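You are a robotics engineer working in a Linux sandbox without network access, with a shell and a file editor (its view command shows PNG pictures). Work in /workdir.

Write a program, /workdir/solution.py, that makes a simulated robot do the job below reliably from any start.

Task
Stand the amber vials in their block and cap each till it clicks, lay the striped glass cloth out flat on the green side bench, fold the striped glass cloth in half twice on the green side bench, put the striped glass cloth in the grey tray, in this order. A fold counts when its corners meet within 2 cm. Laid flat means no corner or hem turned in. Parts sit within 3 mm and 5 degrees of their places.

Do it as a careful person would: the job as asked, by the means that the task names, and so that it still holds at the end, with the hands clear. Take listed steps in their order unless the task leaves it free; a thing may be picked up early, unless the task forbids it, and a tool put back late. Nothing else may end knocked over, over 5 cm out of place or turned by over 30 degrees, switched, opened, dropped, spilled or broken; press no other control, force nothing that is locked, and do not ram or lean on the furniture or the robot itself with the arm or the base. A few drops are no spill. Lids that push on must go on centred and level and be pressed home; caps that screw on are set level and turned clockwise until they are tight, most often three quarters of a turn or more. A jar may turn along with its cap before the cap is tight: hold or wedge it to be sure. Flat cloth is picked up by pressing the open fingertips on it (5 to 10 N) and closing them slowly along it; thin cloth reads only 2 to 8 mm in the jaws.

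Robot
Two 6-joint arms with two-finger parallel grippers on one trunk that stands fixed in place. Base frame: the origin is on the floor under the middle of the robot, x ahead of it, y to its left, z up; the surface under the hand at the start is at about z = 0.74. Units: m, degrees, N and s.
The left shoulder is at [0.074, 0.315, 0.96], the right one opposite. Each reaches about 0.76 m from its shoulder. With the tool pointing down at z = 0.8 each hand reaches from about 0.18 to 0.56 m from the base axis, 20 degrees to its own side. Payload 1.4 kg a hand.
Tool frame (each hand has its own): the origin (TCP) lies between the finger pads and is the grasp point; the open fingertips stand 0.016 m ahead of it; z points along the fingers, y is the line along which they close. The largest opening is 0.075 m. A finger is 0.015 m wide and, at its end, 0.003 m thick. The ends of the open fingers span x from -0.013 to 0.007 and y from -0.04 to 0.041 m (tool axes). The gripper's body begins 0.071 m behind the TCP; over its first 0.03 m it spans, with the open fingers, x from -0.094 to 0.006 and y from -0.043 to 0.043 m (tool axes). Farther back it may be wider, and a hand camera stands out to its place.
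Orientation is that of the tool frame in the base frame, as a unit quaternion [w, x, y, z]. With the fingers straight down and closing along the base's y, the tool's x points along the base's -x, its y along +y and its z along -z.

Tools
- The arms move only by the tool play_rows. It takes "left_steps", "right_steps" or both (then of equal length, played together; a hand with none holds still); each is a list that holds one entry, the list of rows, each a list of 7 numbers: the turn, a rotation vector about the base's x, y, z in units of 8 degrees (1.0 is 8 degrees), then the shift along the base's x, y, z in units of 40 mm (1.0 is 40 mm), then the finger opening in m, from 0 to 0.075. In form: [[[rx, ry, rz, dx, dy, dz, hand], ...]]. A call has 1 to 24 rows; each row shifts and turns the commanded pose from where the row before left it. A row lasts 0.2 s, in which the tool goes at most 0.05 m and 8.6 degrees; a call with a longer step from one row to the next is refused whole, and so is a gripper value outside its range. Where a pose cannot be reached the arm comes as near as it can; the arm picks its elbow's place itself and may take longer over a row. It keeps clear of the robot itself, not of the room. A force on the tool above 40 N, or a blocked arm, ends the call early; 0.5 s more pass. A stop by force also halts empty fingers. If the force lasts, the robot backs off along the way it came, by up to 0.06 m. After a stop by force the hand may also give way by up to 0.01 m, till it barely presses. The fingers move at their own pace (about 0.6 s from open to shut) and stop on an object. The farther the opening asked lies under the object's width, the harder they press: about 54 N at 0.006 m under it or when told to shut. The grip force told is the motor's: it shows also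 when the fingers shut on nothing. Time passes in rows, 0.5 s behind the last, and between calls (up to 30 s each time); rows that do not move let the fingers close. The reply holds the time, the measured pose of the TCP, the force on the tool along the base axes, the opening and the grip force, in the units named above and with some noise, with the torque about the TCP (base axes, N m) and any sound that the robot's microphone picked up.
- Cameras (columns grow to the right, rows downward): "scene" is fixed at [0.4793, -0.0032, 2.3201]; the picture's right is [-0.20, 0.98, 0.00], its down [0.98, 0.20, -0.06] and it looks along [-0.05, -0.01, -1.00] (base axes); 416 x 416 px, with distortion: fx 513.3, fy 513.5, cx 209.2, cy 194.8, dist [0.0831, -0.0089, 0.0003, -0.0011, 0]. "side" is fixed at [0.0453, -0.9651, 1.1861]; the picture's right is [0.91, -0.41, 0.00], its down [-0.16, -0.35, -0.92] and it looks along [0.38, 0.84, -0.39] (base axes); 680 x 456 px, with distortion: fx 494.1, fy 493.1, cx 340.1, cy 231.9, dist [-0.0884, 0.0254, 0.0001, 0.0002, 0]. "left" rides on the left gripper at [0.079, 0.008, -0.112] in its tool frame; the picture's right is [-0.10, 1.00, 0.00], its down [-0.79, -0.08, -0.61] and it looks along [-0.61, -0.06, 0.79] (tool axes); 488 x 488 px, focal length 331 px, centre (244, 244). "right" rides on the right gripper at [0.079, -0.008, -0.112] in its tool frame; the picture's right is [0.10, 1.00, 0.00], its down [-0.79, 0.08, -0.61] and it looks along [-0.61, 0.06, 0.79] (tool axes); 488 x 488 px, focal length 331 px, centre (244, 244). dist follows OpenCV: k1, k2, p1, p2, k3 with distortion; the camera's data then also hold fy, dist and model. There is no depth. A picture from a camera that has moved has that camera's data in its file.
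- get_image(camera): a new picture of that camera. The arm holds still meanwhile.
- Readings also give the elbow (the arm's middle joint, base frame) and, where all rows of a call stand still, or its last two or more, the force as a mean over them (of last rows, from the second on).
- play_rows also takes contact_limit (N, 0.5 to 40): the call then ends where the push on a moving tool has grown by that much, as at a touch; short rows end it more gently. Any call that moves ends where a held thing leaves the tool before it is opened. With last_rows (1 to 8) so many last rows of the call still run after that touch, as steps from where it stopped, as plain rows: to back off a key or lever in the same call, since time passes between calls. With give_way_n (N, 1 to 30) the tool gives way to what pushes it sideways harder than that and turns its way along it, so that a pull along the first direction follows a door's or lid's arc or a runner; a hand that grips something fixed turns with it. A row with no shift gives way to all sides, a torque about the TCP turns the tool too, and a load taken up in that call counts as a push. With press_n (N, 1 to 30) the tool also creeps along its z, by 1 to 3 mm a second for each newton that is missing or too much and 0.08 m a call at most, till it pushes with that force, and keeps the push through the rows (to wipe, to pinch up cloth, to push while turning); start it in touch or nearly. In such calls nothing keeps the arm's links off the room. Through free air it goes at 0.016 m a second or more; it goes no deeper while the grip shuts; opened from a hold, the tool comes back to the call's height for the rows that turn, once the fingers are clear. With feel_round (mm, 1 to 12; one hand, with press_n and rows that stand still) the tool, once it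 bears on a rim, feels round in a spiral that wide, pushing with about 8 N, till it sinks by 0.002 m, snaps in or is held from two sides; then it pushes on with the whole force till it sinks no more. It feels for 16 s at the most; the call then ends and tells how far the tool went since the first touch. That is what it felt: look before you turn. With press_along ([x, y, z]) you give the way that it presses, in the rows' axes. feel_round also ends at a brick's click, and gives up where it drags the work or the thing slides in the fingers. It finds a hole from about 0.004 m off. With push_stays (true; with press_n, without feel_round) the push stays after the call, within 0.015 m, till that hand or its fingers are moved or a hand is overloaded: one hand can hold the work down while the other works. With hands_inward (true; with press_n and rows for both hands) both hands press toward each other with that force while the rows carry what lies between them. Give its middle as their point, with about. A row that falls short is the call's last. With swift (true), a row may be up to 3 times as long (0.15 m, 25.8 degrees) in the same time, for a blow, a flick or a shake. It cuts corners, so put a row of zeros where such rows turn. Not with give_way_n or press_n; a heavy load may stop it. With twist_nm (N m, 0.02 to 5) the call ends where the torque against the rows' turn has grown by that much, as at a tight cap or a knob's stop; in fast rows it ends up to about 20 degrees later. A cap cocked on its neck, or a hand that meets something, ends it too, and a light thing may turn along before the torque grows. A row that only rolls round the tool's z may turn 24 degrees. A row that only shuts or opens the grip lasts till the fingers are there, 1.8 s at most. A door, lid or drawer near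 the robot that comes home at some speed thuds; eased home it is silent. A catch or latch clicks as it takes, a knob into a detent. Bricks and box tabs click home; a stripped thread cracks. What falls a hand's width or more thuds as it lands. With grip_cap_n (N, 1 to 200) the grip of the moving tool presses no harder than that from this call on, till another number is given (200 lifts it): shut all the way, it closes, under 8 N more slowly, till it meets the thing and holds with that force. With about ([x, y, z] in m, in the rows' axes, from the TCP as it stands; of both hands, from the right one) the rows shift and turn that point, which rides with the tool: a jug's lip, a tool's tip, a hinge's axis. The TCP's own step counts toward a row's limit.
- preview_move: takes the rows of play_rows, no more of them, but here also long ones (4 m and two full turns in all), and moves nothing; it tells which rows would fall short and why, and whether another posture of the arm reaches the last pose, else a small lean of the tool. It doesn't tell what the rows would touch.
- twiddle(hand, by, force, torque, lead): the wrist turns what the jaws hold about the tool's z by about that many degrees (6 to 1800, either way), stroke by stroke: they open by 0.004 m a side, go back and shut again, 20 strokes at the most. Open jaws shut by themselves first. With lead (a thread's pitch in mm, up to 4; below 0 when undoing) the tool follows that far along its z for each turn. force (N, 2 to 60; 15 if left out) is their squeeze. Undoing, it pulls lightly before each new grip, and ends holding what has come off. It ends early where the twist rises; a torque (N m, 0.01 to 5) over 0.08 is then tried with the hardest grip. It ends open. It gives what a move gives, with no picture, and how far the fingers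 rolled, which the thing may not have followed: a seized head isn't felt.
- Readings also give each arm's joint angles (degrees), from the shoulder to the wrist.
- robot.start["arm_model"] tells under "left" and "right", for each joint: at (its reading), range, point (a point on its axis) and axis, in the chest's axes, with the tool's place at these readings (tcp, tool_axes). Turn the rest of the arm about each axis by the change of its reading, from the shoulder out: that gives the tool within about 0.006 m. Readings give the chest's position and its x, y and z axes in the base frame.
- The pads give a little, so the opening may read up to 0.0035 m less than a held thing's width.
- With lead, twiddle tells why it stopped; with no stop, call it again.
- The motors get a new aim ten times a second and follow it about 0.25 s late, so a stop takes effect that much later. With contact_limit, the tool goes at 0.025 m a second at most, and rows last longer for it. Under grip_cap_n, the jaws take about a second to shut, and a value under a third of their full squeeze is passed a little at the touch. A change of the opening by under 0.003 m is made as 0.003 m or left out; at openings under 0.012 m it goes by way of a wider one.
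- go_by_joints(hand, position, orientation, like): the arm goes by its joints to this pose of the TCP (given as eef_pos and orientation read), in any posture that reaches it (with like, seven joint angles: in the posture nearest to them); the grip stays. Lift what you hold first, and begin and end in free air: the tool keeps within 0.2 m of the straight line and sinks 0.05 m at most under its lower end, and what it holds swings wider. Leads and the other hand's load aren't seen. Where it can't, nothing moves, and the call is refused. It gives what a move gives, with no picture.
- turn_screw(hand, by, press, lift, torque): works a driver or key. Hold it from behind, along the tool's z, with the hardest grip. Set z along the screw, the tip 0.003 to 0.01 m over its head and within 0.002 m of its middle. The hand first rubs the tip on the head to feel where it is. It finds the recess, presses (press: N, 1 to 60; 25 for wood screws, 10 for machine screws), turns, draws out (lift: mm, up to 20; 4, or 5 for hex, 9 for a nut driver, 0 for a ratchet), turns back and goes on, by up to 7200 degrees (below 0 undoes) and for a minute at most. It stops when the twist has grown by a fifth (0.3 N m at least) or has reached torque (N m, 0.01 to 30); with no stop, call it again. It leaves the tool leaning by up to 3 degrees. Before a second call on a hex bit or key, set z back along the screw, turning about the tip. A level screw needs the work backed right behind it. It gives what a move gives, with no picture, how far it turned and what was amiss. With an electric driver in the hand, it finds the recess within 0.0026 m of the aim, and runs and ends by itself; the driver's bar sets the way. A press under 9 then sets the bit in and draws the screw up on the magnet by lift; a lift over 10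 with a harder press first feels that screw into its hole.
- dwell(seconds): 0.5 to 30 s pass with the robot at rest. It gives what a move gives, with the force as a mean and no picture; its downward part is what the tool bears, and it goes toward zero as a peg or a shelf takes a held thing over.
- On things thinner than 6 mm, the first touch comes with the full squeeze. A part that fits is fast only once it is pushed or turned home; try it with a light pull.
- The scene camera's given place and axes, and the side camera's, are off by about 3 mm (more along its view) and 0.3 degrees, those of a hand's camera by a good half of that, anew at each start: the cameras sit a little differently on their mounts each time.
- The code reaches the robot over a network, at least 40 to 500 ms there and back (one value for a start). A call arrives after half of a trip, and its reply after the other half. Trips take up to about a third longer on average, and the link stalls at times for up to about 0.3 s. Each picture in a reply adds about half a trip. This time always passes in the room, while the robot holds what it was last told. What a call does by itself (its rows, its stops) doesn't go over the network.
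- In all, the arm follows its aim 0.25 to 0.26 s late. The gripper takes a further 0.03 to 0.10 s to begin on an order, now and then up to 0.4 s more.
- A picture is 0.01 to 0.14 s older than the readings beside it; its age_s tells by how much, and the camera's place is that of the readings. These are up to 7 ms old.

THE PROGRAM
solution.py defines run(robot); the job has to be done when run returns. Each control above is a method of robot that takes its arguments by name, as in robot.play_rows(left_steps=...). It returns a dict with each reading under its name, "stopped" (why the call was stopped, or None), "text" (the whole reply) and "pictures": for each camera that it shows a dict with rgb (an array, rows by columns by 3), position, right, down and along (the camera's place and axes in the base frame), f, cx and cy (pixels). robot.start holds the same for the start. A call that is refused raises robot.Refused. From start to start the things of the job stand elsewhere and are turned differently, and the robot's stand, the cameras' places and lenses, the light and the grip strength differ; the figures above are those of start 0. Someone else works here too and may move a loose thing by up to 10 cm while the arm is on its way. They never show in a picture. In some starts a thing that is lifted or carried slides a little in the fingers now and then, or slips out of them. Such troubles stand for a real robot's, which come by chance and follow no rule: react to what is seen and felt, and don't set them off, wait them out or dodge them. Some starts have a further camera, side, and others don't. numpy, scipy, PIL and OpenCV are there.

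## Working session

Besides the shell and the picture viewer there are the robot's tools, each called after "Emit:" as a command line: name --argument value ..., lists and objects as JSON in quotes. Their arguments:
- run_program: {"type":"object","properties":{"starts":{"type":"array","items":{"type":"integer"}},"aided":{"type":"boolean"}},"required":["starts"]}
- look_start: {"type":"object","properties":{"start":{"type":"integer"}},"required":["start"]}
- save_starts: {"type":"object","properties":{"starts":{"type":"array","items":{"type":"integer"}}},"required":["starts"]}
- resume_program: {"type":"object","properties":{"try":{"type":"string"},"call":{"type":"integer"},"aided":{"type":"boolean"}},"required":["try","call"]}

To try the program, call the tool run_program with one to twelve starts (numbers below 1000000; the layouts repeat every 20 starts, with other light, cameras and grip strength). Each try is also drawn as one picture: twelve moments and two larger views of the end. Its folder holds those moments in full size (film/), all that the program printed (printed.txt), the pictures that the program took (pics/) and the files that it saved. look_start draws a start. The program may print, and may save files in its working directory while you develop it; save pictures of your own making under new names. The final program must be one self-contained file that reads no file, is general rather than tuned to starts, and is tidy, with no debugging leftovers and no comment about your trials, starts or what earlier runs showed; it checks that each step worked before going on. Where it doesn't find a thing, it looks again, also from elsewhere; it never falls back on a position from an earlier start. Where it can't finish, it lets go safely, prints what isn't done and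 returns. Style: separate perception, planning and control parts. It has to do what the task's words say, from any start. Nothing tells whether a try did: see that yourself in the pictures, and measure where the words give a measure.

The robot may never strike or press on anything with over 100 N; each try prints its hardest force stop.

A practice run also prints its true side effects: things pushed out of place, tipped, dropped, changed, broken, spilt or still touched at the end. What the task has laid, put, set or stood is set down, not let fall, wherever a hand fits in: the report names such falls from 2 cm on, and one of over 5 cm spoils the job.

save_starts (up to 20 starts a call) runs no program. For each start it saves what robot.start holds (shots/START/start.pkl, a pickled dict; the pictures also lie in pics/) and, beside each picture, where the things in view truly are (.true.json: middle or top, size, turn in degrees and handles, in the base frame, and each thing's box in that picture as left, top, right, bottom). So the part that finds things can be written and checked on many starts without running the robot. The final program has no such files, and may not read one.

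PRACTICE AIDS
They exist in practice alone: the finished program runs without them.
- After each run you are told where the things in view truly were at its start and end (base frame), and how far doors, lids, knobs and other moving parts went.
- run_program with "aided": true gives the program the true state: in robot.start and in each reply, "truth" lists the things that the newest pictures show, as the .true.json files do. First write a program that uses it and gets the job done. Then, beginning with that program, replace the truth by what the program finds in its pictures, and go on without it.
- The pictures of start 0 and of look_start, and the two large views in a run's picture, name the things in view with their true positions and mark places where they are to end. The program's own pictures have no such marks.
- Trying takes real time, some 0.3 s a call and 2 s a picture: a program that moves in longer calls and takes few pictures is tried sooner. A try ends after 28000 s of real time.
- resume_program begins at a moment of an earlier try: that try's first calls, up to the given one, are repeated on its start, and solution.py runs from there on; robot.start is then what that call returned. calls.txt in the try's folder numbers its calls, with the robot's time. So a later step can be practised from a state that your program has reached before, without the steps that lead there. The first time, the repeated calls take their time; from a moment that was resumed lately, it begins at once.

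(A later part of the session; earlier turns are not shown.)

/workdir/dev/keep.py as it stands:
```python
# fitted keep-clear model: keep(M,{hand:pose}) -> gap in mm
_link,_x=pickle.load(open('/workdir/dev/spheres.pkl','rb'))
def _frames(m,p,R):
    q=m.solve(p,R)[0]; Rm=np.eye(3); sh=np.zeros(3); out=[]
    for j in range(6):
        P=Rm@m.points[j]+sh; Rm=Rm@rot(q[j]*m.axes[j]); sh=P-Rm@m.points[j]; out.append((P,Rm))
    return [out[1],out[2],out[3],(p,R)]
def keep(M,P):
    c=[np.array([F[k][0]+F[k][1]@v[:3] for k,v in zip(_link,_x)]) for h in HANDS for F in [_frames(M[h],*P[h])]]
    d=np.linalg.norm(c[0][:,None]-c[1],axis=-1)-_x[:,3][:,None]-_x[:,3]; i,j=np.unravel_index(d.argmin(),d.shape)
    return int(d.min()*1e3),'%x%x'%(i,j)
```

```bash
cd /workdir && cat src/b_ucloth.py dev/x_log.py src/d_ctrl.py
```

```text
# =====================================================================================================
# Perception: the cloth
# =====================================================================================================

CLOTH_LENGTH, CLOTH_WIDTH, STRIPE_WIDTH, STRIPE_PITCH = 0.474, 0.336, 0.009, 0.056
VIAL_TOP = BLOCK_TOP + 0.04


def heap_posts(views, survey):
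    """The crumpled cloth as posts: the largest patch where no picture shows the bare bench or a landmark."""
    near, y = survey.bench.pose[0], survey.block.pose[1]
    plan = Plan((near + 0.01, y - 0.7), (near + BENCH_DEPTH - 0.01, y + 0.1), 0.008)
    levels = np.array([greenness(view, plan.pixels(view, BENCH_Z + 0.004)) for view in views])
    mask = np.any(levels < 0.4, axis=0) & ~np.any(levels > 0.6, axis=0)
    mask &= ~survey.block.covers(plan.xy, BLOCK_SIZE, 0.015) & ~survey.tray.covers(plan.xy, TRAY_SIZE, 0.02)
    depth = ndimage.distance_transform_edt(largest(ndimage.binary_opening(mask, iterations=2))) * plan.cell
    return [(*plan.xy[i, j], 0.004, BENCH_Z + min(1.2 * depth[i, j], 0.07)) for i, j in np.argwhere(depth > 0)
            if depth[i, j] < 0.02 or i % 2 == j % 2 == 0]


def shows_cloth(view, in_tray):
    """Per pixel, 1 on the cloth and 0 on the green bench and on dark things; the tray differs by its cool colour."""
    levels = [1 - view.green / view.bench_green, view.light - view.bench_light + 1.7]
    return np.clip(np.min(levels + [(view.red + view.amber + 0.05) / 0.1] * in_tray, axis=0), 0, 1)


def prism(points, top):
    return np.array([at_height(point, z) for point in points for z in (BENCH_Z, top)])


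def hide_vials(view, block):
    for centre in block.placed(hole_centres()):
        view.hide(prism(circle(CAP.radius, 8)[0] + centre, VIAL_TOP), 2)


class ClothMap:
    """The cloth seen from above, pieced together from pictures."""

    def __init__(self, views, survey, in_tray=False):
        near, block, tray = survey.bench.pose[0], survey.block, survey.tray
        self.survey, self.in_tray = survey, in_tray
        plan = self.plan = Plan((near + 0.002, max(survey.ends[0], -0.8)), (near + BENCH_DEPTH - 0.01, min(survey.ends[1], 0.8)), 0.002)
        z, weights, layers = BENCH_Z + (0.008 if in_tray else 0.002), [], []
        for view in map(copy.copy, views):
            view.clear = view.clear.copy()
            hide_vials(view, block)
            view.hide(prism(block.placed(rectangle(BLOCK_SIZE, 0, 1.0, 0)[0]), BLOCK_TOP), 2)
            if not in_tray:
                view.hide(prism(tray.placed(rectangle(TRAY_SIZE, 0, 1.0, 0.008)[0]), TRAY_TOP), 2)
            inside = cv2.distanceTransform(np.pad(view.clear, 1).astype(np.uint8), cv2.DIST_L2, 3)[1:-1, 1:-1]
            images = np.dstack([inside, shows_cloth(view, in_tray), view.red]).astype(np.float32)
            seen = cv2.remap(images, plan.pixels(view, z).astype(np.float32), None, cv2.INTER_LINEAR)
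            height, spread = view.position[2] - z, np.sum((plan.xy - view.position[:2]) ** 2, axis=-1)
            weights.append(np.clip(seen[..., 0] / 15 - 0.07, 0, 1) ** 2 * height ** 6 / (height ** 2 + spread) ** 5)
            layers.append(np.moveaxis(seen[..., 1:], -1, 0))
        weights, layers = np.array(weights), np.array(layers)
        self.known = weights.max(axis=0) > 0
        self.cover, self.red = np.sum(weights[:, None] * layers, axis=0) / np.maximum(weights.sum(axis=0), 1e-12)
        solid = ndimage.binary_dilation(ndimage.binary_erosion(self.cover > 0.5, iterations=3), iterations=10)
        labels, count = ndimage.label(ndimage.binary_opening(solid & (self.cover > 0.5)))
        striped = np.bincount(labels[self.red > 0.25], minlength=count + 2)[1:]
        self.mask = ndimage.binary_fill_holes(labels == striped.argmax() + 1) & (striped.max() > 60)
        self.cells = np.pad(plan.xy[self.mask], ((0, 0), (0, 1)), constant_values=BENCH_Z)
        self.area = len(self.cells) * plan.cell ** 2 / (CLOTH_LENGTH * CLOTH_WIDTH)
        rims = cv2.findContours(self.mask.astype(np.uint8), cv2.RETR_EXTERNAL, cv2.CHAIN_APPROX_NONE)[0]
        self.outline = np.array([plan.point(index[::-1]) for rim in rims for index in rim[:, 0]]).reshape(-1, 3)

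    def at(self, layer, points):
        return ndimage.map_coordinates(layer.astype(np.float32), self.plan.index(points).T, order=1)

    def found(self):
        return self.area > 0.03

    def unseen_rim(self):
        """The points of the outline beyond which the pictures show nothing."""
        rim, survey = self.outline, self.survey
        beside = survey.tray.covers(rim, TRAY_SIZE, 0.02) & (not self.in_tray) | survey.block.covers(rim, BLOCK_SIZE, 0.025)
        return rim[(self.at(ndimage.binary_dilation(~self.known, iterations=2), rim) > 0.5) & ~beside]

    def inward(self, point, radius=0.05):
        """The direction from a point of the outline into the cloth."""
        return unit(self.cells[np.linalg.norm(self.cells - point, axis=1) < radius].mean(axis=0) - point)

    @cached_property
    def tips(self):
        """The places where the outline turns sharply outward or touches its hull."""
        rim = self.outline
        back, on = (unit_rows(np.roll(rim, shift, axis=0) - rim) for shift in (11, -11))
        hollow = self.at(self.mask, rim + 0.008 * unit_rows(back + on)) < 0.5
        sharpness = np.sum(back * on, axis=1) - 2 * hollow + np.linspace(0, 1e-6, len(rim))
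        numbers = list(np.nonzero((sharpness > -0.7) & (sharpness == ndimage.maximum_filter1d(sharpness, 25, mode="wrap")))[0])
        for point in cv2.approxPolyDP(cv2.convexHull(rim[:, :2].astype(np.float32)), 0.008, True)[:, 0]:
            distances = np.linalg.norm(rim[:, :2] - point, axis=1)
            numbers += [distances.argmin()] * bool(distances[numbers].min(initial=1.0) > 0.03)
        return [Tip(self, number) for number in numbers]

    @cached_property
    def stripes(self):
        """The points that lie on stripes, and the stripes' bearings there."""
        slope = np.gradient(ndimage.gaussian_filter(np.clip(self.red, 0, 0.6), 1.0))
        doubled = ndimage.gaussian_filter((slope[0] + 1j * slope[1]) ** 2, 2.5)
        on = self.mask & (self.red > 0.25)
        return self.cells[on[self.mask]], np.degrees(np.angle(-doubled[on])) / 2

    def shows_hem(self, start, end, inward):
        """How much of the strip along this line has only stripes that run along it, as beside a long edge on top."""
        (points, bearings), length = self.stripes, norm(end - start)
        share, depth = (points - start) @ (end - start) / length ** 2, (points - start) @ inward
        parallel, strip = np.abs(wrap(2 * (bearings - bearing(end - start)))) < 50, (depth > -0.015) & (depth < 0.08)
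        one_stripe = STRIPE_WIDTH * 0.14 * length / self.plan.cell ** 2
        good, bad = (np.histogram(share[strip & which], 6, (0.08, 0.92))[0] / one_stripe for which in (parallel, ~parallel))
        return np.mean((good > 0.45) & (bad < np.maximum(0.35, 0.6 * good))) - 0.5 * bad.mean()

    def span(self, point, way, reach=0.35):
        """How far back and how far on the line through a point of the cloth stays on it."""
        steps = np.arange(-reach, reach, 0.0005)
        cover = np.where(ndimage.binary_erosion(self.mask, iterations=2), 1, self.cover)
        return steps[np.nonzero(largest(self.at(cover, point + steps[:, None] * way) > 0.5) | (np.abs(steps) < 0.0004))[0][[0, -1]]]


class Tip:
    """A place where the outline sticks out, and how well it matches a corner of the cloth that lies open."""

    def __init__(self, seen, number):
        rim = np.roll(seen.outline, -number, axis=0)
        self.point, self.inward, self.match = rim[0], seen.inward(rim[0]), 0.0
        self.long = self.short = self.red_hem = None
        legs = [part[:np.argmax(far > 0.055)][4:] for part in (rim, rim[::-1]) for far in [np.linalg.norm(part - rim[0], axis=1)]]
        if min(map(len, legs)) < 8:
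            return
        middles = [leg.mean(axis=0) for leg in legs]
        ways = [unit(np.linalg.svd(leg - middle)[2][0]) for leg, middle in zip(legs, middles)]
        ways = [way * np.sign(way @ (middle - rim[0])) for way, middle in zip(ways, middles)]
        skew = abs(np.degrees(np.arcsin(np.clip(ways[0] @ ways[1], -1, 1))))
        if skew > 35 or unit(ways[0] + ways[1]) @ self.inward < 0.5:
            return
        vertex = middles[0] + ways[0] * np.linalg.lstsq(np.column_stack([ways[0], -ways[1]]), middles[1] - middles[0], rcond=None)[0][0]
        crooked = max(np.std(np.cross(leg, way)[:, 2]) for leg, way in zip(legs, ways))
        u, v = (grid.reshape(-1, 1) for grid in np.meshgrid(np.arange(0.006, 0.056, 0.004), np.arange(0.002, 0.072, 0.002)))
        fits = []
        for long, red_hem, shift in np.ndindex(2, 2, 3):
            first = (STRIPE_PITCH - STRIPE_WIDTH / 2, STRIPE_WIDTH / 2)[red_hem] + 0.003 * (shift - 1)
            stripes = np.exp(-(((v[:, 0] - first + STRIPE_PITCH / 2) % STRIPE_PITCH - STRIPE_PITCH / 2) / 0.005) ** 2) * (red_hem | (v[:, 0] > 0.02))
            red = np.clip(seen.at(seen.red, vertex + u * ways[long] + v * ways[1 - long]), 0.1, 0.5)
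            fits.append((np.corrcoef(stripes, red + 1e-9 * u[:, 0])[0, 1], long, red_hem))
        likeness, long, red_hem = max(fits)
        self.long, self.short, self.red_hem = ways[long], ways[1 - long], bool(red_hem)
        self.match = likeness - max(skew - 10, 0) / 100 - 100 * max(crooked - 0.0012, 0) - 25 * max(norm(vertex - rim[0]) - 0.005, 0)
        if self.is_corner():
            self.inward = unit(self.long + self.short)

    def is_corner(self):
        return self.match > 0.55


class Quad:
    """The cloth's outline as four corners: near left, near right, far right and far left."""

    def __init__(self, seen):
        self.seen, rim = seen, seen.outline
        points, bearings = seen.stripes
        turn = np.degrees(np.angle(np.exp(4j * np.radians(bearings)).sum())) / 4
        self.ahead, self.left = direction(turn), direction(turn + 90)
        self.stripes_across = np.mean(np.abs(wrap(2 * (bearings - turn))) > 90) > 0.5
        numbers = [int(np.argmax(rim @ direction(turn + angle))) for angle in (135, 225, 315, 45)]
        self.corners = rim[numbers]
        self.centre = self.corners.mean(axis=0)
        self.sides = np.linalg.norm(np.roll(self.corners, -1, axis=0) - self.corners, axis=1)
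        self.size = np.ptp(rim @ self.ahead), np.ptp(rim @ self.left)
        self.matches = np.array([max((tip.match for tip in seen.tips if norm(tip.point - corner) < 0.015), default=0.0)
                                 for corner in self.corners])
        chords = self.corners[:, :2].astype(np.float32)
        offsets = np.array([-cv2.pointPolygonTest(chords, (float(x), float(y)), True) for x, y, _ in rim])
        self.bulge, self.dent = offsets.max(), -offsets.min()

    def end(self, side):
        """The middle of the left (1) or right (-1) end, and the way inward from there."""
        near, far = self.corners[[0, 3] if side > 0 else [1, 2]]
        inward = unit(np.cross(near - far, UP)) * -side
        points = (near + far) / 2 + 0.03 * inward + np.linspace(-0.02, 0.02, 5)[:, None] * unit(near - far)
        return points[2] + np.median([self.seen.span(point, inward)[0] for point in points]) * inward, inward

    def hem_middle(self, side):
        """As end, for the open cloth. The middle is found by the stripe that runs beside it, away from the red hem."""
        seen, (point, inward) = self.seen, self.end(side)
        to_red_hem = np.sign((seen.stripes[0].mean(axis=0) - self.centre) @ self.ahead) * self.ahead
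        line = point + np.arange(-0.028, 0.02, 0.0005)[:, None] * to_red_hem
        red = np.mean([seen.at(seen.red, line + depth * inward) for depth in (0.014, 0.02, 0.026)], axis=0)
        return line[ndimage.gaussian_filter1d(red, 5).argmax()] + STRIPE_WIDTH / 2 * to_red_hem, inward

    def missing_corner(self, number):
        """Where the outline cuts off this corner, and the way inward from there."""
        corner, before, after, opposite = self.corners[np.array([number, number - 1, number - 3, number - 2])]
        inward = unit(unit(opposite - before) + unit(opposite - after))
        ideal = before + after - opposite
        return ideal + (0.08 + self.seen.span(ideal + 0.08 * inward, inward)[0]) * inward, inward

    def is_open(self):
        """Whether most of the cloth lies open, its long side from left to right."""
        return self.seen.area > 0.88 and self.stripes_across

    def is_flat(self, least_match):
        short = np.abs(self.sides - np.tile((CLOTH_LENGTH, CLOTH_WIDTH), 2)) / np.tile((0.025, 0.02), 2)
        return self.seen.area > 0.94 and short.max() < 1 and self.matches.min() > least_match and self.bulge < 0.015 and self.dent < 0.02

    def is_folded(self, times):
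        """Whether the outline is roughly that of the cloth folded in half so many times."""
        excess = np.array(self.size) - (CLOTH_WIDTH / 2, CLOTH_LENGTH / times)
        return bool(self.stripes_across and -0.04 < excess.min() and excess.max() < 0.06 and self.seen.area > 0.4 / times)

    def mismatch(self, times):
        """How far the outline is from that of a fold whose corners meet; up to 1 they do."""
        seen, centre = self.seen, self.centre
        (right, left), (near, far) = seen.span(centre, self.left), seen.span(centre, self.ahead)
        depths = np.array([np.ptp(seen.span(centre + along * self.left, self.ahead)) for along in np.linspace(right + 0.02, left - 0.02, 5)])
        ends = np.array([seen.span(centre + along * self.ahead, self.left) for along in np.linspace(near + 0.02, far - 0.02, 3)])
        depth, length, least_match = ((0.166, 0.477, 0.8), (0.174, 0.237, 0.6))[times - 1]
        note("  measures", np.round(depths * 1e3), np.round(np.ptp(ends, axis=1) * 1e3), np.round((ends[2] - ends[0]) * 1e3), np.round(np.array(self.size) * 1e3), np.round(self.matches, 2), round(self.bulge * 1e3))
        return max(np.abs(depths - depth).max() / 0.008, np.abs(np.ptp(ends, axis=1) - length).max() / 0.008,
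                   np.abs(ends[2] - ends[0]).max() / (0.007 * times), (np.array(self.size) - (depth, length)).max() / 0.01,
                   (1 - self.matches[2:].min()) / (1 - least_match), self.bulge / 0.015)


import pickle, time, json
np.set_printoptions(precision=4, suppress=True, linewidth=160)
_LOG=open('note.txt','w')
def note(*a):
    print(*a,file=_LOG); _LOG.flush()
class Log:
    def __init__(s,robot):
        s.r=robot; s.Refused=robot.Refused; s.start=robot.start; s.log=[('start',{},s.slim(robot.start))]; s.n=0; s.truth=robot.start.get('truth'); s.t0=time.time()
    def slim(s,r):
        r=dict(r); r['pictures']={c:{k:v for k,v in p.items() if k!='rgb'} for c,p in r.get('pictures',{}).items()}; return r
    def __getattr__(s,n):
        def f(**k):
            t=time.time()
            r=getattr(s.r,n)(**k); r['real']=time.time()-t; s.log.append((n,k,s.slim(r))); s.n+=1
            if r.get('truth'): s.truth=r['truth']
            ex={a:b for a,b in r.items() if not (a.startswith(('left_','right_','chest','stopped in')) or 'allow a turn' in a or a in('text','t','truth','pictures','real','taken')) and b is not None}
            if ex: note('   #%d t=%s %s'%(s.n,r.get('t'),n),ex)
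            return r
        return f
    def save(s):
        pickle.dump(s.log,open('log.pkl','wb')); note('real time',time.time()-s.t0)
    def thing(s,name): return [t for t in s.truth if name in t['name']]
_DBG=[]; _R=[]
def dbg(view,things,name,mark=None):
    im=view.rgb[:,:,::-1].copy(); im[view.clear==0]=im[view.clear==0]*0.7+(40,0,0); k=2
    im=cv2.resize(im,None,fx=k,fy=k,interpolation=cv2.INTER_CUBIC); px=[]
    for K,f,a in things: px+=list(view.project(f+K.outline(view.position-f-0.5*K.height*a,a)[0]))
    if mark is not None: px+=list(view.project(mark.outline(view)[1]))
    for q in px: cv2.circle(im,tuple(int(round(v)) for v in np.clip((q+0.5)*k-0.5,-99,1999)),1,(0,255,255),-1)
    cv2.imwrite('d%03d_%s.png'%(_R[0].n,name),im[60:620,200:760])
def truth_near(p):
    t=[t for t in (_R[0].truth or []) if 'centre' in t]
    if not t: return ''
    t=sorted(t,key=lambda t:norm(np.array(t['centre'])-p))[:2]
    return [(a['name'][:7],np.round((np.array(a['centre'])-p)*1e3).astype(int).tolist()[:2],a.get('foot_top_z'),a.get('tilt')) for a in t if norm((np.array(a['centre'])-p)[:2])<0.02]
def run(robot):
    R=Log(robot); _R.append(R)
    try: go(R)
    except Exception:
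        import traceback; note(traceback.format_exc()); print(traceback.format_exc()[-300:])
    finally: R.save()
def cloth_truth():
    c=_R[0].thing('cloth') if _R[0].truth else []
    return (np.array(c[0]['own_corners']),c[0]) if c else (None,None)
def tell(tag):
    C,c=cloth_truth()
    if C is None: return note('T',tag,'#',_R[0].n)
    d=lambda i,j:int(norm(C[i]-C[j])*1e3)
    note('T',tag,'#',_R[0].n,'t',_R[0].log[-1][2].get('t'),str(np.round(C*1e3).astype(int).tolist()).replace(' ',''),c['lies_open'],'top',c['top_z'],'d01,32,03,12,02,13',d(0,1),d(3,2),d(0,3),d(1,2),d(0,2),d(1,3))
def truth(tag,cam='side'):
    R=_R[0]
    if not R.truth: return
    if cam is None: R.get_image(camera='scene'); return tell(tag)
    for k in {cam,'side'}:
        if k in R.start['pictures']: cv2.imwrite('s%03d_%s_%s.png'%(R.n,tag.split()[0],k),R.get_image(camera=k)['pictures'][k]['rgb'][:,:,::-1])
    if 'side' not in R.start['pictures']: R.get_image(camera='scene')
    tell(tag)
_LAST={}
def mosaic(views,plan,z=.742):
    ws=[];ims=[]
    for v in views:
        px=plan.pixels(v,z).astype(np.float32); ins=cv2.remap(cv2.distanceTransform(np.pad(v.clear,1).astype(np.uint8),cv2.DIST_L2,3)[1:-1,1:-1],px,None,cv2.INTER_LINEAR)
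        h=v.position[2]-z; sp=np.sum((plan.xy-v.position[:2])**2,-1); ws.append((np.clip(ins/15-.07,0,1)**2*h**6/(h*h+sp)**5)**4+1e-20); ims.append(cv2.remap(v.rgb[:,:,::-1].copy(),px,None,cv2.INTER_CUBIC))
    ws=np.array(ws); return ((ws[...,None]*np.array(ims)).sum(0)/ws.sum(0)[...,None]).astype(np.uint8)
def show(m,tag,views):
    c=(m.outline.max(0)+m.outline.min(0))/2 if len(m.outline) else vec(.45,0,0); plan=Plan(c[:2]-(.25,.325),c[:2]+(.25,.325),.001); im=mosaic(views,plan)[:500,:650].copy()
    f=lambda p:tuple(np.clip(plan.index(p)[::-1],-99,1999).astype(int).tolist()); C,c=cloth_truth()
    for k,p in enumerate([] if C is None else C): cv2.circle(im,f(p),9,(0,255,255) if k in(1,2) else (255,0,255),1)
    cv2.putText(im,'%d:%d %.2f'%(START,_R[0].n,m.area),(4,24),0,.8,(0,255,255),2)
    _LAST.update(im=im,f=f,name='m%04d.jpg'%_R[0].n); cv2.imwrite(_LAST['name'],im); tell(tag)
    S=m.survey; _LOOKS.append(dict(n=_R[0].n,ns=[v.n for v in views],C=C,tray=S.tray.pose.copy(),block=S.block.pose.copy(),open=c and c['lies_open'])); pickle.dump(_LOOKS,open('looks.pkl','wb'))
_LOOKS=[]
_picture=Arms.picture
def _numbered(s,*a,**k):
    v=_picture(s,*a,**k); v.n=_R[0].n; return v
Arms.picture=_numbered
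def mark_places(places):
    for h,p in places.items(): cv2.line(_LAST['im'],*[_LAST['f'](p[:3]+k*.025*direction(p[3]+90)) for k in (1,-1)],(255,80,0),2)
    cv2.imwrite(_LAST['name'],_LAST['im'])
def tell_quad(q,edges=()):
    note('Q %.2f'%q.seen.area,np.round(q.sides*1e3),np.round(q.matches,2),'%.0f %.0f'%(q.bulge*1e3,q.dent*1e3),'flat' if q.is_flat() else '')
def vary(*a): pass
import os
START=int(os.getcwd().split('start')[-1].split('_')[0]) if 'start' in os.getcwd() else 0
def closed(*a): pass


# =====================================================================================================
# Control
# =====================================================================================================

ROW_SHIFT, ROW_TURN, ROW_TIME, ROWS_PER_CALL = 0.04, 8.0, 0.2, 24
JOINT_STIFFNESS = vec(80, 80, 80, 10, 10, 10)


class Trouble(Exception):
    """A step that did not work."""


class Friction:
    """How far an arm's joints trail their command: by an offset, and by a lag against the way each last moved."""

    def __init__(self):
        self.state = np.column_stack([np.zeros(6), np.radians([0.18, 0.8, 0.55, 0.4, 0.35, 0.3])])
        self.doubt = np.tile(np.diag(np.radians([0.3, 0.1]) ** 2), (6, 1, 1))
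        self.side = np.zeros(6)

    def commands(self, at, command, path):
        """Joint commands with which joints that stand at these angles follow the path."""
        commands = []
        for wanted in path:
            moving = np.abs(wanted - at) > np.radians(0.06)
            self.side, at = np.where(moving, np.sign(wanted - at), self.side), np.where(moving, wanted, at)
            command = np.where(moving, wanted + self.state[:, 0] + self.side * self.state[:, 1], command)
            commands.append(command)
        return commands

    def blur(self, degrees):
        self.doubt[:, 0, 0] += np.radians(degrees) ** 2

    def learn(self, trail):
        for j in np.nonzero(self.side)[0]:
            slope = vec(1, self.side[j])
            gain = self.doubt[j] @ slope / (slope @ self.doubt[j] @ slope + np.radians(0.18) ** 2)
            self.state[j] += gain * (trail[j] - slope @ self.state[j])
            self.doubt[j] += np.diag(np.radians([0.04, 0.01]) ** 2) - np.outer(gain, slope @ self.doubt[j])


class Arms:
    """Moves the two hands. All poses are true ones; the arm models turn them into the robot's own."""

    def __init__(self, robot):
        self.robot, self.reading, self.heard = robot, robot.start, ""
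        self.model = {h: ArmModel(robot.start, h) for h in HANDS}
        self.friction = {h: Friction() for h in HANDS}
        self.told = {h: self.read(h) for h in HANDS}
        self.goal = {h: self.pose(h) for h in HANDS}
        self.jaws = {h: OPEN for h in HANDS}

    def read(self, hand):
        w, x, y, z = self.reading[hand + "_orientation"]
        return np.array(self.reading[hand + "_eef_pos"], float), Rotation.from_quat([x, y, z, w]).as_matrix()

    def joints(self, hand):
        return self.model[hand].solve(*self.read(hand))[0]

    def pose(self, hand):
        return self.model[hand].pose(self.joints(hand))

    def opening(self, hand):
        return float(self.reading[hand + "_opening"])

    def force(self, hand):
        return np.array(self.reading.get(hand + "_mean force", self.reading[hand + "_force"]), float)

    def picture(self, camera, **options):
        picture = self.robot.get_image(camera=camera)["pictures"][camera]
        return HandView(picture, self.model[camera], self.opening(camera), **options) if camera in HANDS else View(picture)

    def send(self, tracks, **options):
        """Plays one commanded (position, axes, opening) per row and hand. Tells why it stopped, if it did."""
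        rows, paths = {h: [] for h in tracks}, {h: [self.told[h]] for h in tracks}
        for row in zip(*tracks.values()):
            steps = {h: (rotvec(R @ paths[h][-1][1].T), p - paths[h][-1][0]) for h, (p, R, _) in zip(tracks, row)}
            longest = max(max(np.degrees(norm(turn)) / 8.5, norm(shift) / 0.049) for turn, shift in steps.values())
            parts = int(longest) + 1
            for (hand, (turn, shift)), (_, _, jaws) in list(zip(steps.items(), row)) * parts:
                values = *np.degrees(turn) / parts / ROW_TURN, *shift / parts / ROW_SHIFT, np.clip(jaws, 0, OPEN)
                rows[hand].append([round(float(v), 6) for v in values])
                paths[hand].append((paths[hand][-1][0] + shift / parts, rot(turn / parts) @ paths[hand][-1][1]))
        count, self.heard = len(next(iter(rows.values()))), ""
        size = int(np.ceil(count / np.ceil(count / ROWS_PER_CALL)))
        for first in range(0, count, size):
            try:
                self.reading = self.robot.play_rows(**{h + "_steps": [rows[h][first:first + size]] for h in rows}, **options)
            except self.robot.Refused as refusal:
                self.relax(*rows)
                return str(refusal)
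            self.heard += self.reading["text"]
            for hand in rows:
                self.jaws[hand], self.told[hand] = rows[hand][first:first + size][-1][6], paths[hand][first:first + size + 1][-1]
            stopped = self.reading["stopped"] or next((key for key in self.reading if "out of reach" in key), None)
            if stopped:
                self.relax(*rows)
                return stopped
        return None

    def relax(self, *hands):
        """Makes the pose that a hand has got to its command and its goal, so that it no longer presses or pulls."""
        for hand in hands:
            at, self.told[hand] = self.reading, self.read(hand)
            try:
                self.reading = self.robot.go_by_joints(hand=hand, position=at[hand + "_eef_pos"],
                                                       orientation=at[hand + "_orientation"], like=at[hand + "_joint angles"])
            except self.robot.Refused:
                self.friction[hand].blur(1.0)
            self.goal[hand], self.friction[hand].side = self.pose(hand), np.zeros(6)

    def follow(self, tracks, **options):
        """Leads the hands along true (position, axes, opening) rows, allowing for the joints' friction."""
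        commanded = {}
        for hand, track in tracks.items():
            model, path = self.model[hand], [self.model[hand].joints(p, R) for p, R, _ in track]
            commands = self.friction[hand].commands(self.joints(hand), model.solve(*self.told[hand])[0], path)
            commanded[hand] = [(*model.forward(q), row[2]) for q, row in zip(commands, track)]
            self.friction[hand].blur(0.1 * min(norm(path[-1] - self.joints(hand)), 1.0))
            self.goal[hand] = track[-1][:2]
        return self.send(commanded, **options)

    def through(self, stations, speed=0.2, **options):
        """Moves through stations, each {hand: (position, axes[, opening])}; the hands arrive together."""
        return self.follow(plan_rows(self.model, self.goal, self.jaws, stations, speed), **options)

    def move(self, hand, p, R=None, jaws=None, **options):
        R = self.goal[hand][1] if R is None else R
        return self.through([{hand: (p, R, self.jaws[hand] if jaws is None else jaws)}], **options)

    def shift(self, hand, by, **options):
        return self.move(hand, self.goal[hand][0] + by, **options)

    def hold(self, jaws, rows=1, **options):
        """Keeps the commands and sets the {hand: opening}."""
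        return self.send({h: [(*self.told[h], jaws[h])] * rows for h in jaws}, **options)

    def settle(self, *hands, within=0.001, tries=2):
        """Brings hands that are in free air closer to their goals."""
        for attempt in range(tries + 1):
            tracks = {}
            for hand in hands:
                self.friction[hand].learn(self.model[hand].solve(*self.told[hand])[0] - self.joints(hand))
                (p, R), (goal, axes) = self.pose(hand), self.goal[hand]
                if norm(p - goal) > within or norm(rotvec(R @ axes.T)) > 12 * within:
                    tracks[hand] = [(goal, axes, self.jaws[hand])]
            if not tracks or attempt == tries or self.follow(tracks):
                return

    def lead(self, hand, force):
        """By how much the joints' commands must lead the joints for this force at the TCP."""
        points, axes, tcp, _ = self.model[hand].chain(self.joints(hand))
        return np.cross(axes, tcp - points) @ force / JOINT_STIFFNESS

    def push(self, forces, rows=4):
        """Adds {hand: force} to what the hands exert."""
        tracks = {}
        for hand, force in forces.items():
            model, lead = self.model[hand], self.lead(hand, force)
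            told = model.solve(*self.told[hand])[0]
            tracks[hand] = [(*model.forward(told + lead * min(k / rows, 1)), self.jaws[hand]) for k in range(1, rows + 2)]
        return self.send(tracks)

    def feel_down(self, hand, newtons):
        """Presses what is held down and feels round until it sinks."""
        if not self.hold({hand: self.jaws[hand]}, rows=2, press_n=newtons, press_along=[0, 0, -1], feel_round=5):
            self.relax(hand)
```

```bash
cd /workdir && cat dev/dry.py | head -80; python3 -m pyflakes --version 2>&1 | head -1; python3 -m pylint --version 2>&1 | head -1
```

```text
# kinematic dry run of the cloth primitives with a painted cloth
exec(open('/workdir/dev/rp.py').read())
import json,traceback
def truth(*a): pass
def show(*a): pass
def mark_places(*a): pass
exec(open('/workdir/dev/keep.py').read())
def gap(P,o): return keep(M,P)
def vary(*a): pass
def closed(*a): pass
CAL=pickle.load(open('/workdir/runs/016_start4/cal.pkl','rb'))
class Bot:
    class Refused(Exception): pass
    def __init__(s):
        s.start=CAL['start']; s.r=dict(s.start); s.r['t']=0; s.M={h:ArmModel(s.start,h) for h in HANDS}; s.poly=None; s.W=None; s.bad=[]; s.taut=.55; globals()['M']=s.M; s.gap=(999,''); s.trunk=(999,''); s.lean=0
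    def play_rows(s,**k):
        r=s.r=dict(s.r,stopped=None,text=''); tr={}
        for h in HANDS:
            if h+'_steps' not in k: continue
            tr[h]=[]
            w,x,y,z=r[h+'_orientation']; Rm=Rotation.from_quat([x,y,z,w]).as_matrix(); p=np.array(r[h+'_eef_pos'])
            for row in k[h+'_steps'][0]:
                p=p+np.array(row[3:6])*.04; Rm=rot(np.radians(np.array(row[:3])*8))@Rm
                tr[h].append((p,Rm))
                if s.M[h].solve(p,Rm)[1]<-.3: s.bad.append((h,np.round(p,2).tolist(),round(s.M[h].solve(p,Rm)[1],1)))
            x,y,z,w=Rotation.from_matrix(Rm).as_quat(); r[h+'_orientation']=[w,x,y,z]; r[h+'_eef_pos']=p; r[h+'_opening']=max(row[6],.004)
        n=len(next(iter(tr.values())))
        for i in list(range(0,n,2))+[n-1]:
            P={h:tr[h][i] if h in tr else (np.array(r[h+'_eef_pos']),Rotation.from_quat(np.roll(r[h+'_orientation'],-1)).as_matrix()) for h in HANDS}
            g=gap(P,max(r['left_opening'],r['right_opening'])); who='@'+'/'.join('%s%d'%(f.name[:4],f.lineno) for f in traceback.extract_stack() if 'e_ucloth' in f.filename)[-16:]+':%d/%d'%(i,n)
            s.gap=min(s.gap,(g[0],g[1]+who))
            for p,Rm in P.values():
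                b=p-.245*Rm[:,2]; s.trunk=min(s.trunk,(int(1e3*np.hypot(b[0],max(abs(b[1])-.08,0))),who)); s.lean=max(s.lean,int(np.degrees(np.arccos(-Rm[2,2]))))
        r['t']+=.2*len(next(v for n,v in k.items() if 'steps' in n)[0])+.8
        return r
    def go_by_joints(s,**k): return s.r
    def get_image(s,camera):
        A=s.W.arms; m=A.model[camera]; p,Rm=A.read(camera); ax=Rm@m.seat[1]
        pic=dict(rgb=np.full((488,488,3),(110,150,118),np.uint8),position=p+Rm@m.seat[0],right=ax[:,0],down=ax[:,1],along=ax[:,2],f=331,cx=244,cy=244)
        v=HandView(pic,m,.075); (c,sx,sy,psi)=s.poly
        P=v.on_plane(np.stack(np.meshgrid(np.arange(488),np.arange(488)),-1),.742)-c; P=P@rot([0,0,np.radians(psi)]); ins=(abs(P[...,0])<sx/2)&(abs(P[...,1])<sy/2)
        pic['rgb'][ins]=(200,190,180); pic['rgb'][ins&((P[...,0]+sx/2)%.056<.009)]=(160,50,45)
        return dict(s.r,pictures={camera:pic})
def setup(k):
    T=json.load(open(glob.glob('/workdir/shots/%d/**/*scene*.true.json'%k,recursive=True)[0])); T=T if isinstance(T,list) else T.get('things',T)
    g=lambda n:[t for t in T if n in t['name']][-1]; c=lambda t:np.array(t.get('centre',t.get('top')))
    B=Bot(); W=B.W=Workplace(B); S=W.survey=Survey(W.models); b,t=g('block'),g('tray')
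    turn=lambda t:np.radians(([v for n,v in t.items() if 'turn' in n or 'yaw' in n][0]+90+90)%180-90)
    S.bench.put((c(b)[0]-.2,0,0)); S.block.put((*c(b)[:2],turn(b))); S.tray.put((*c(t)[:2],turn(t))); S.ends=(c(b)[1]-1.06,c(b)[1]+.32)
    Mover.find=lambda s:None
    return B,W,ClothWork(W)
def attempt(B,name,f):
    B.bad=[]; t=B.r['t']; B.gap=(999,''); B.trunk=(999,''); B.lean=0
    try: f(); res=''
    except Trouble as e: res='TROUBLE %s'%e
    except Exception: res=traceback.format_exc()[-600:]
    return ' %s %ds g%d%s t%d%s l%d %s%s'%(name,B.r['t']-t,*(B.gap if B.gap[0]<12 else (B.gap[0],'')),*(B.trunk if B.trunk[0]<195 else (B.trunk[0],'')),B.lean,res,B.bad[:1] or '')
def tell_quad(q): pass
def vial_gap(B,W):
    return 0
if __name__=='__main__':
  for k in [int(a) for a in sys.argv[1:]]:
    B,W,C=setup(k); out=[]
    def lookq(c,sx,sy,psi=0,y=None): B.poly=(c,sx,sy,psi); return C.look(y and "left")
    ap=C.tips.apart; C.tips.apart=lambda:min(ap(),B.taut)
    def act(kind,c,sx,sy,taut=9,side=0):
        m=lookq(c,sx,sy).seen; B.taut=taut
        G=single_grasps(m,W.models,None) if kind=='hang' else far_grasps(m) if kind=='pair' else [g for g in edge_grasps(m) if g.side==side]
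        if kind=='deep':
            for g in G: g.tips['left'].match=.3
        P=SpreadPlan(W.models); P.wide=.045; ch=P.best_of(G,C.room())
        if ch is None: raise Trouble('no grasp %d'%len(G))
        C.hang(ch[1],.045) if kind=='hang' else C.spread_by(*ch,.045); B.taut=9
    out.append(attempt(B,'room',C.make_room))
    if not os.environ.get('FOLDS'):
        out.append(attempt(B,'hang',lambda:act('hang',C.spot(),.18,.4)))
        out.append(attempt(B,'diag',lambda:act('pair',C.spot(),.336,.474,.55)))
        for n in (1,-1): out.append(attempt(B,'edge%d'%n,lambda:act('edge',C.spot(),.336,.474,.43,n)))
        def unf(c,sx,sy):
            P=SpreadPlan(W.models); g,pl=P.choose(lookq(c,sx,sy),C.room()); assert P.wide<.04; B.taut=.43
python3.13: No module named pyflakes
python3.13: No module named pylint
```

```bash
cd /workdir && cat src/e_job.py
```

```text
# =====================================================================================================
# The job: getting to know the bench
# =====================================================================================================

CRUISE = BENCH_Z + 0.085


class Workplace:
    """The arms, and what is known of the bench."""

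    def __init__(self, robot):
        self.arms = Arms(robot)
        self.models, self.survey, self.fixed_views = self.arms.model, None, []
        self.fixed_cameras = [name for name in ("scene", "side") if name in robot.start["pictures"]]

    def look(self, poses):
        poses = {hand: pose for hand, pose in poses.items() if pose is not None}
        if poses:
            self.arms.through([poses], speed=0.22)
        return [self.arms.picture(hand) for hand in poses]

    def lookouts(self, outward=45, heading=45):
        return {hand: lookout(self.models[hand], outward, heading) for hand in HANDS}

    def find_landmarks(self, survey):
        views = self.fixed_views = [self.arms.picture(name) for name in self.fixed_cameras]
        for edge in map(find_bench_edge, views):
            if survey.bench.pose is None and edge is not None:
                survey.bench.put((edge, 0.0, 0.0))
        for mark, shape in ((survey.block, (BLOCK_SIZE, BLOCK_TOP, range(-30, 31, 10))),
                            (survey.tray, (TRAY_SIZE, TRAY_TOP - 0.01, range(-45, 46, 5)))):
            (score, pose), view = max(((find_box(view, *shape), view) for view in views), key=lambda match: match[0][0])
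            if mark.pose is None and score > 0.6:
                mark.put(pose)
                mark.follow(view, (3, 2))
                mark.put(mark.pose)

    def take_survey(self):
        """Finds the landmarks, and the arms' errors from pictures of them. Tells whether all pictures agree."""
        survey = Survey(self.models)
        for outward, heading in ((45, 45), (0, 0), (-25, -35), (80, 80)):
            if outward < 80 or len(survey.landmarks()) < 3:
                survey.views += self.look(self.lookouts(outward, heading))
            if len(survey.landmarks()) < 3:
                self.find_landmarks(survey)
        if len(survey.landmarks()) < 3:
            return False
        block, tray, close = at_height(survey.block.pose, BLOCK_TOP), at_height(survey.tray.pose, TRAY_TOP), []
        for turn, tilt, distance in ((0, -8, 0.26), (50, 5, 0.25), (0, 30, 0.28), (-50, 5, 0.25), (0, 5, 0.33)):
            close += self.look({"left": gaze(self.models["left"], block, distance, turn, tilt),
                                "right": gaze(self.models["right"], tray, distance + 0.13, -turn, tilt, 140)})
        survey.views += close
        for hand in HANDS:
            self.models[hand].errors[:] = ArmModel.USUAL
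            survey.tips[hand] = find_fingertips(survey.views_of(hand))
            survey.align_wrist(hand)
        survey.adjust((18, 14, 10, 10, 6, 4, 3))
        survey.ends = find_bench_ends(survey.views + self.fixed_views, survey.bench.pose[0])
        self.survey, self.arms.goal = survey, {hand: self.arms.pose(hand) for hand in HANDS}
        shares = [(survey.block if view.model is self.models["left"] else survey.tray).agreement(view) for view in close]
        note("survey", np.round(shares, 2), survey.block.pose, survey.tray.pose, survey.bench.pose[0], survey.ends)
        return min(shares) > 0.3

    def calibrate(self):
        if not any(self.take_survey() for _ in range(3)) and self.survey is None:
            raise Trouble("the bench, the block or the tray was not found")
        self.arms.through([{"right": self.lookouts()["right"]}])


# =====================================================================================================
# The job: vials and caps
# =====================================================================================================

HOLE_FLOOR, CAP_OVERLAP = BLOCK_TOP - 0.016, 0.010
HOLES = range(4)


class VialWork:
    """Stands the vials in the block and caps them."""

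    def __init__(self, place):
        self.arms, self.survey, self.block = place.arms, place.survey, place.survey.block
        self.hand, self.model, self.parts = "left", place.models["left"], Parts(place.survey)
        self.filled, self.unclicked, self.held = {VIAL: set(), CAP: set()}, set(), None
        self.heap = heap_posts(self.survey.views + place.fixed_views, self.survey)
        for view in self.survey.views:
            self.parts.notice(view)

    def seat(self, kind, number):
        """Where the foot of a part is to end."""
        z = HOLE_FLOOR + (VIAL.height - CAP_OVERLAP if kind is CAP else 0.0)
        return self.block.placed(at_height(hole_centres()[number], z))

    def room(self, but=None):
        slab = self.block.placed([(x, y, 0) for x in np.linspace(-0.019, 0.019, 4) for y in np.linspace(-0.079, 0.079, 14)])
        posts = [(x, y, 0.009, BLOCK_TOP) for x, y, _ in slab] + self.heap + self.parts.posts(but)
        posts += [(x, y, 0.008, TRAY_TOP) for x, y, _ in self.survey.tray.placed(rectangle(TRAY_SIZE, 0, 0.02, 0)[0])]
        posts += [(*self.seat(kind, number)[:2], kind.radius, self.seat(kind, number)[2] + kind.height)
                  for kind, numbers in self.filled.items() for number in numbers if number != but]
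        return Room(posts, self.survey)

    def across(self):
        return float(np.degrees(self.block.pose[2]))

    def travel(self, p, R, jaws=None, grip=None):
        """Goes up, over and down to a pose, high enough for the hand and what it holds."""
        arms, hand = self.arms, self.hand
        (start, axes), cloud = arms.goal[hand], hand_cloud(self.model, OPEN)
        cloud = cloud if grip is None else np.vstack([cloud, grip.foot])
        height = CRUISE - min((cloud @ R[2]).min(), (cloud @ axes[2]).min())
        jaws = arms.jaws[hand] if jaws is None else jaws
        stations = [(at_height(start, height), axes)] if start[2] < height - 0.002 else []
        stations += [(at_height(p, max(p[2], height)), R, jaws)] + ([(p, R, jaws)] if p[2] < height else [])
        if arms.through([{hand: station} for station in stations], speed=0.18):
            raise Trouble("the hand was stopped on its way")
        if grip is not None and arms.opening(hand) < 0.01:
            raise Trouble("the %s was lost" % grip.kind.name)

    def look_at(self, target, distance=0.33, turn=0.0, grip=None):
        pose = gaze(self.model, target, distance, turn, 10)
        if pose is not None:
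            self.travel(*pose, OPEN if grip is None else None, grip)
        return self.arms.picture(self.hand)

    def hunt(self):
        """Looks round the block until all parts that are still wanted are known."""
        wanted = {kind: len(HOLES) - len(numbers) for kind, numbers in self.filled.items()}
        if all(len(self.parts.of(kind)) >= count for kind, count in wanted.items()):
            return
        scene, centre = self.arms.picture("scene"), at_height(self.block.pose, BENCH_Z)
        hints = [foot for kind in wanted for foot in self.parts.search(scene, kind)]
        places = [centre + (x, y, 0) for x, y in ((0.2, 0.15), (0.2, -0.15), (0, -0.3), (-0.1, -0.1), (-0.1, 0.12), (0.05, 0.28))]
        for number, target in enumerate(hints + places):
            if all(len(self.parts.of(kind)) >= count for kind, count in wanted.items()):
                return
            if number >= len(hints) or all(norm(target - part.foot) > 0.025 for part in self.parts.items):
                self.parts.notice(self.look_at(target))

    def track_block(self, view):
        """Follows the block in a hand camera's picture. Tells whether it is still about where it was."""
        before, clear = (self.block.pose, self.block.rise), view.clear.copy()
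        for number in self.filled[VIAL]:
            view.hide(VIAL.hull(self.seat(VIAL, number) + 0.004 * UP), 5)
        share, view.clear = self.block.follow(view, (8, 5, 3, 2), rise=0.001), clear
        note("  block", (self.block.pose - before[0]) * 1e3, "rise %.1f" % (self.block.rise * 1e3), "%.2f" % share)
        if share <= 0.55:
            self.block.pose, self.block.rise = before
        return share > 0.55

    def find_block(self, grip=None):
        """Looks for the block afresh."""
        before = self.block.pose
        for turn in (0, 45, -45):
            view = self.look_at(at_height(self.block.pose, BLOCK_TOP), 0.36, turn, grip)
            score, pose = find_box(view, BLOCK_SIZE, BLOCK_TOP, np.degrees(before[2]) + np.arange(-80, 91, 5))
            self.block.pose = pose if score > 0.5 else before
            if self.track_block(view):
                return
        self.block.pose = before
        raise Trouble("the block was not found")

    def take(self, part, grip, heading):
        arms, hand, kind = self.arms, self.hand, part.kind
        note("take", kind.name, part.foot, "tilt %d heading %d" % (grip.tilt, heading))
        planned = part.foot
        self.travel(*grip.pose(part.foot + (CRUISE - BENCH_Z - grip.kind.height / 2) * UP, heading), OPEN)
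        view = arms.picture(hand, border=4)
        if part not in self.parts.notice(view):
            self.parts.items = [other for other in self.parts.items if other is not part]
            dbg(view, [(kind, part.foot, UP)], 'gone')
            raise Trouble("the %s is not where it was" % kind.name)
        if norm(part.foot - planned) > 0.008:
            raise Trouble("the %s has moved" % kind.name)
        p, R = grip.pose(part.foot, heading)
        arms.move(hand, p + (0.04 if kind is VIAL else 0.025) * UP, R, grip.wide, speed=0.1)
        arms.settle(hand, within=0.002)
        stopped = arms.move(hand, p + 0.004 * UP, speed=0.05)
        view = arms.picture(hand, border=2)
        foot, _, share = kind.fit(view, at_height(part.foot, BENCH_Z), spread=(0.004, 0.004, 0.0007, 0.001), reaches=(10, 6, 3, 2))
        note("  low", (part.foot - planned) * 1e3, (foot - part.foot) * 1e3, "%.2f" % share, truth_near(foot))
        if stopped or share < 0.4 or arms.pose(hand)[0][2] > p[2] + 0.011:
            dbg(view, [(kind, foot, UP)], 'low')
            raise Trouble("the fingers did not get round the %s" % kind.name)
        arms.move(hand, *grip.pose(foot, heading), speed=0.03)
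        arms.settle(hand, within=0.0012)
        p, R = arms.pose(hand)
        arms.hold({hand: 2 * kind.radius - 0.008}, rows=2)
        arms.hold({hand: 0.0})
        self.parts.items.remove(part)
        if abs(arms.opening(hand) + 0.001 - 2 * kind.radius) > 0.003:
            raise Trouble("the fingers did not close on the %s" % kind.name)
        grip.foot, self.held = R.T @ (foot - p) * (1, 0, 1), grip

    def let_go(self, grip):
        self.arms.relax(self.hand)
        self.arms.hold({self.hand: grip.loose}, rows=2)
        self.held = None
        self.arms.shift(self.hand, (0.03 if grip.kind is VIAL else 0.02) * UP, speed=0.05)

    def set_aside(self, grip):
        """Stands the held part on a free spot of the bench."""
        spot = free_spot(self.model, grip, self.room())
        if spot is None:
            raise Trouble("there is no room for the " + grip.kind.name)
        foot, heading = spot
        note("aside", foot, heading)
        self.travel(*grip.pose(foot + 0.02 * UP, heading), grip=grip)
        grip.see(self.arms.picture(self.hand, border=2))
        self.arms.move(self.hand, *grip.pose(foot + 0.006 * UP, heading), speed=0.04)
        self.arms.move(self.hand, *grip.pose(foot - 0.004 * UP, heading), speed=0.02)
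        self.let_go(grip)
        self.parts.items.append(Part(grip.kind, foot, 0.3))

    def fetch(self, kind, number):
        """Picks up the nearest loose part for this hole. One that takes a steep hand is first brought nearer."""
        self.hunt()
        if not self.parts.of(kind):
            raise Trouble("no %s was found" % kind.name)
        part = min(self.parts.of(kind), key=lambda part: self.model.distance(part.foot))
        room, seat = self.room(part), self.seat(kind, number)
        cost, grip, heading = plan_pick(self.model, kind, part.foot, room, seat, self.across())
        easy = plan_pick(self.model, kind, seat, self.room(number), None, None)[1]
        if grip is None or easy is not None and grip.tilt > max(20, easy.tilt + 10):
            cost, grip, heading = plan_pick(self.model, kind, part.foot, room, None, None)
            if grip is None:
                raise Trouble("a %s is out of reach" % kind.name)
            self.take(part, grip, heading)
            self.set_aside(grip)
            return None
        self.take(part, grip, heading)
        return grip

    def line_up(self, grip, number):
        """Brings the held part close over its seat. Gives the seat as it is seen from there, and the heading."""
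        arms, hand, kind = self.arms, self.hand, grip.kind
        seat, heights = self.seat(kind, number), [0.06, 0.024] if kind is VIAL else [0.042, 0.026]
        for attempt in range(7):
            cost, heading = grip.best_heading(self.model, seat, grip.loose, self.room(number), self.across())
            if cost > 9:
                break
            pose = grip.pose(seat + heights[0] * UP, heading)
            if len(heights) > 1:
                self.travel(*pose, grip=grip)
            elif arms.move(hand, *pose, speed=0.06) or arms.settle(hand):
                raise Trouble("the hand was stopped over the block")
            view = arms.picture(hand, border=2)
            if not grip.see(view):
                dbg(view, [(kind, *grip.placed(view.tool))], 'unseen')
                break
            found = self.track_block(view)
            dbg(view, [(kind, *grip.placed(view.tool))], 'up', self.block)
            if not found:
                self.find_block(grip)
                seat, heights = self.seat(kind, number), [0.06, heights[-1]]
                continue
            seat = self.seat(kind, number)
            if kind is CAP:
                foot, _, share = VIAL.fit(view, self.seat(VIAL, number), spread=(0.001, 0.001, 0.0005, 0.001), above=0.025)
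                note("  mouth", (foot - self.seat(VIAL, number)) * 1e3, "%.2f" % share)
                seat = at_height(foot, seat[2])
            foot, axis = grip.placed(view.tool)
            note("  miss", (foot - seat) * 1e3)
            if len(heights) == 1 and norm((foot - seat)[:2]) < 0.0012 + 0.0003 * attempt and axis[2] > np.cos(0.03):
                return seat, heading
            heights = heights[-1:]
        raise Trouble("the %s could not be lined up" % kind.name)

    def height(self, grip, seat):
        return grip.placed(self.arms.pose(self.hand))[0][2] - seat[2]

    def lower(self, grip, number, entered):
        """Lowers the held part till it is less than this high over its seat, feeling for the way in."""
        arms, hand = self.arms, self.hand
        for offset in (0.0, -0.0015, 0.0015):
            seat, heading = self.line_up(grip, number)
            seat = seat + offset * direction(heading)
            arms.move(hand, *grip.pose(seat + (entered - 0.004) * UP, heading), speed=0.02)
            note("  down %.1f" % (self.height(grip, seat) * 1e3))
            if self.height(grip, seat) < entered:
                arms.move(hand, *grip.pose(seat - 0.003 * UP, heading), speed=0.02)
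            if self.height(grip, seat) > 0.005 and arms.opening(hand) > 0.01:
                arms.feel_down(hand, 6)
            note("  IN %.1f" % (self.height(grip, seat) * 1e3))
            if arms.opening(hand) < 0.01:
                raise Trouble("the %s was lost" % grip.kind.name)
            if self.height(grip, seat) < 0.005:
                return
            arms.relax(hand)
            arms.shift(hand, 0.015 * UP, speed=0.04)
        raise Trouble("the %s did not go in" % grip.kind.name)

    def press_till_click(self, most):
        """Presses down harder and harder. Tells whether the cap clicked."""
        arms, hand = self.arms, self.hand
        z, force, clicked = arms.pose(hand)[0][2], 0.0, False
        while not clicked and force < most and arms.pose(hand)[0][2] > z - 0.008:
            stopped, force = arms.push({hand: -4.0 * UP}, rows=3), force + 4.0
            clicked = "snap" in arms.heard or "click" in arms.heard
            if stopped:
                return clicked
        note("  pressed", force, clicked, (arms.pose(hand)[0][2] - z) * 1e3, arms.force(hand))
        return clicked

    def thumb(self, number, heading, tilt):
        """Presses a cap home with the shut fingertips."""
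        arms, hand, R = self.arms, self.hand, tool_axes(heading, tilt)
        p = self.seat(CAP, number) + CAP.height * UP - R @ vec(0.005 * np.sign(tilt), 0, 0.016)
        arms.hold({hand: 0.006}, rows=3)
        arms.move(hand, p + 0.008 * UP, R, speed=0.04)
        arms.settle(hand)
        arms.move(hand, p - 0.001 * UP, R, speed=0.02)
        clicked = self.press_till_click(32)
        arms.relax(hand)
        arms.shift(hand, 0.02 * UP, speed=0.05)
        return clicked

    def place(self, kind, number):
        grip = self.fetch(kind, number)
        if grip is None:
            return
        self.lower(grip, number, 0.0125 if kind is VIAL else 0.0065)
        clicked = kind is VIAL or self.press_till_click(24)
        self.let_go(grip)
        self.filled[kind].add(number)
        if not clicked and not self.thumb(number, bearing(-self.arms.goal[self.hand][1][:, 0]), grip.tilt):
            self.unclicked.add(number)

    def recover(self):
        """After a step that did not work: stands what is held on the bench, and lifts the hand."""
        arms, hand = self.arms, self.hand
        if self.held is not None and arms.opening(hand) > 0.01:
            self.set_aside(self.held)
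        self.held = None
        arms.hold({hand: max(arms.jaws[hand], 0.04)}, rows=2)
        p, R = arms.pose(hand)
        arms.move(hand, at_height(p, max(p[2], CRUISE + 0.02)), R, speed=0.08)

    def inspect(self, kind):
        """Checks in pictures that the holes have this part; those that have not count as empty again."""
        missing = set(self.filled[kind])
        for turn in (0, 35, -35):
            self.find_block()
            centre = at_height(self.block.pose, BLOCK_TOP)
            view = self.look_at(centre, 0.24, self.across() - self.model.radial(centre) + turn)
            self.track_block(view)
            for number in sorted(missing):
                seat = self.seat(kind, number)
                foot, _, share = kind.fit(view, seat, spread=(0.001, 0.001, 0.002, 0.001), above=0.018 if kind is VIAL else -1.0)
                note("inspect", kind.name, number, (foot - seat) * 1e3, "%.2f" % share)
                if share > 0.5 and norm(foot - seat) < 0.0035:
                    missing.remove(number)
            if not missing:
                break
        self.filled[kind] -= missing

    def waiting(self, kind):
        return sorted((set(HOLES) if kind is VIAL else self.filled[VIAL]) - self.filled[kind])

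    def run(self):
        for kind in (VIAL, CAP):
            for _ in range(18):
                if not self.waiting(kind):
                    break
                try:
                    self.place(kind, self.waiting(kind)[0])
                    if not self.waiting(kind):
                        self.inspect(kind)
                except Trouble as trouble:
                    note("TROUBLE", trouble, self.arms.opening(self.hand))
                    dbg(self.arms.picture(self.hand), [], 'trouble')
                    self.recover()
```

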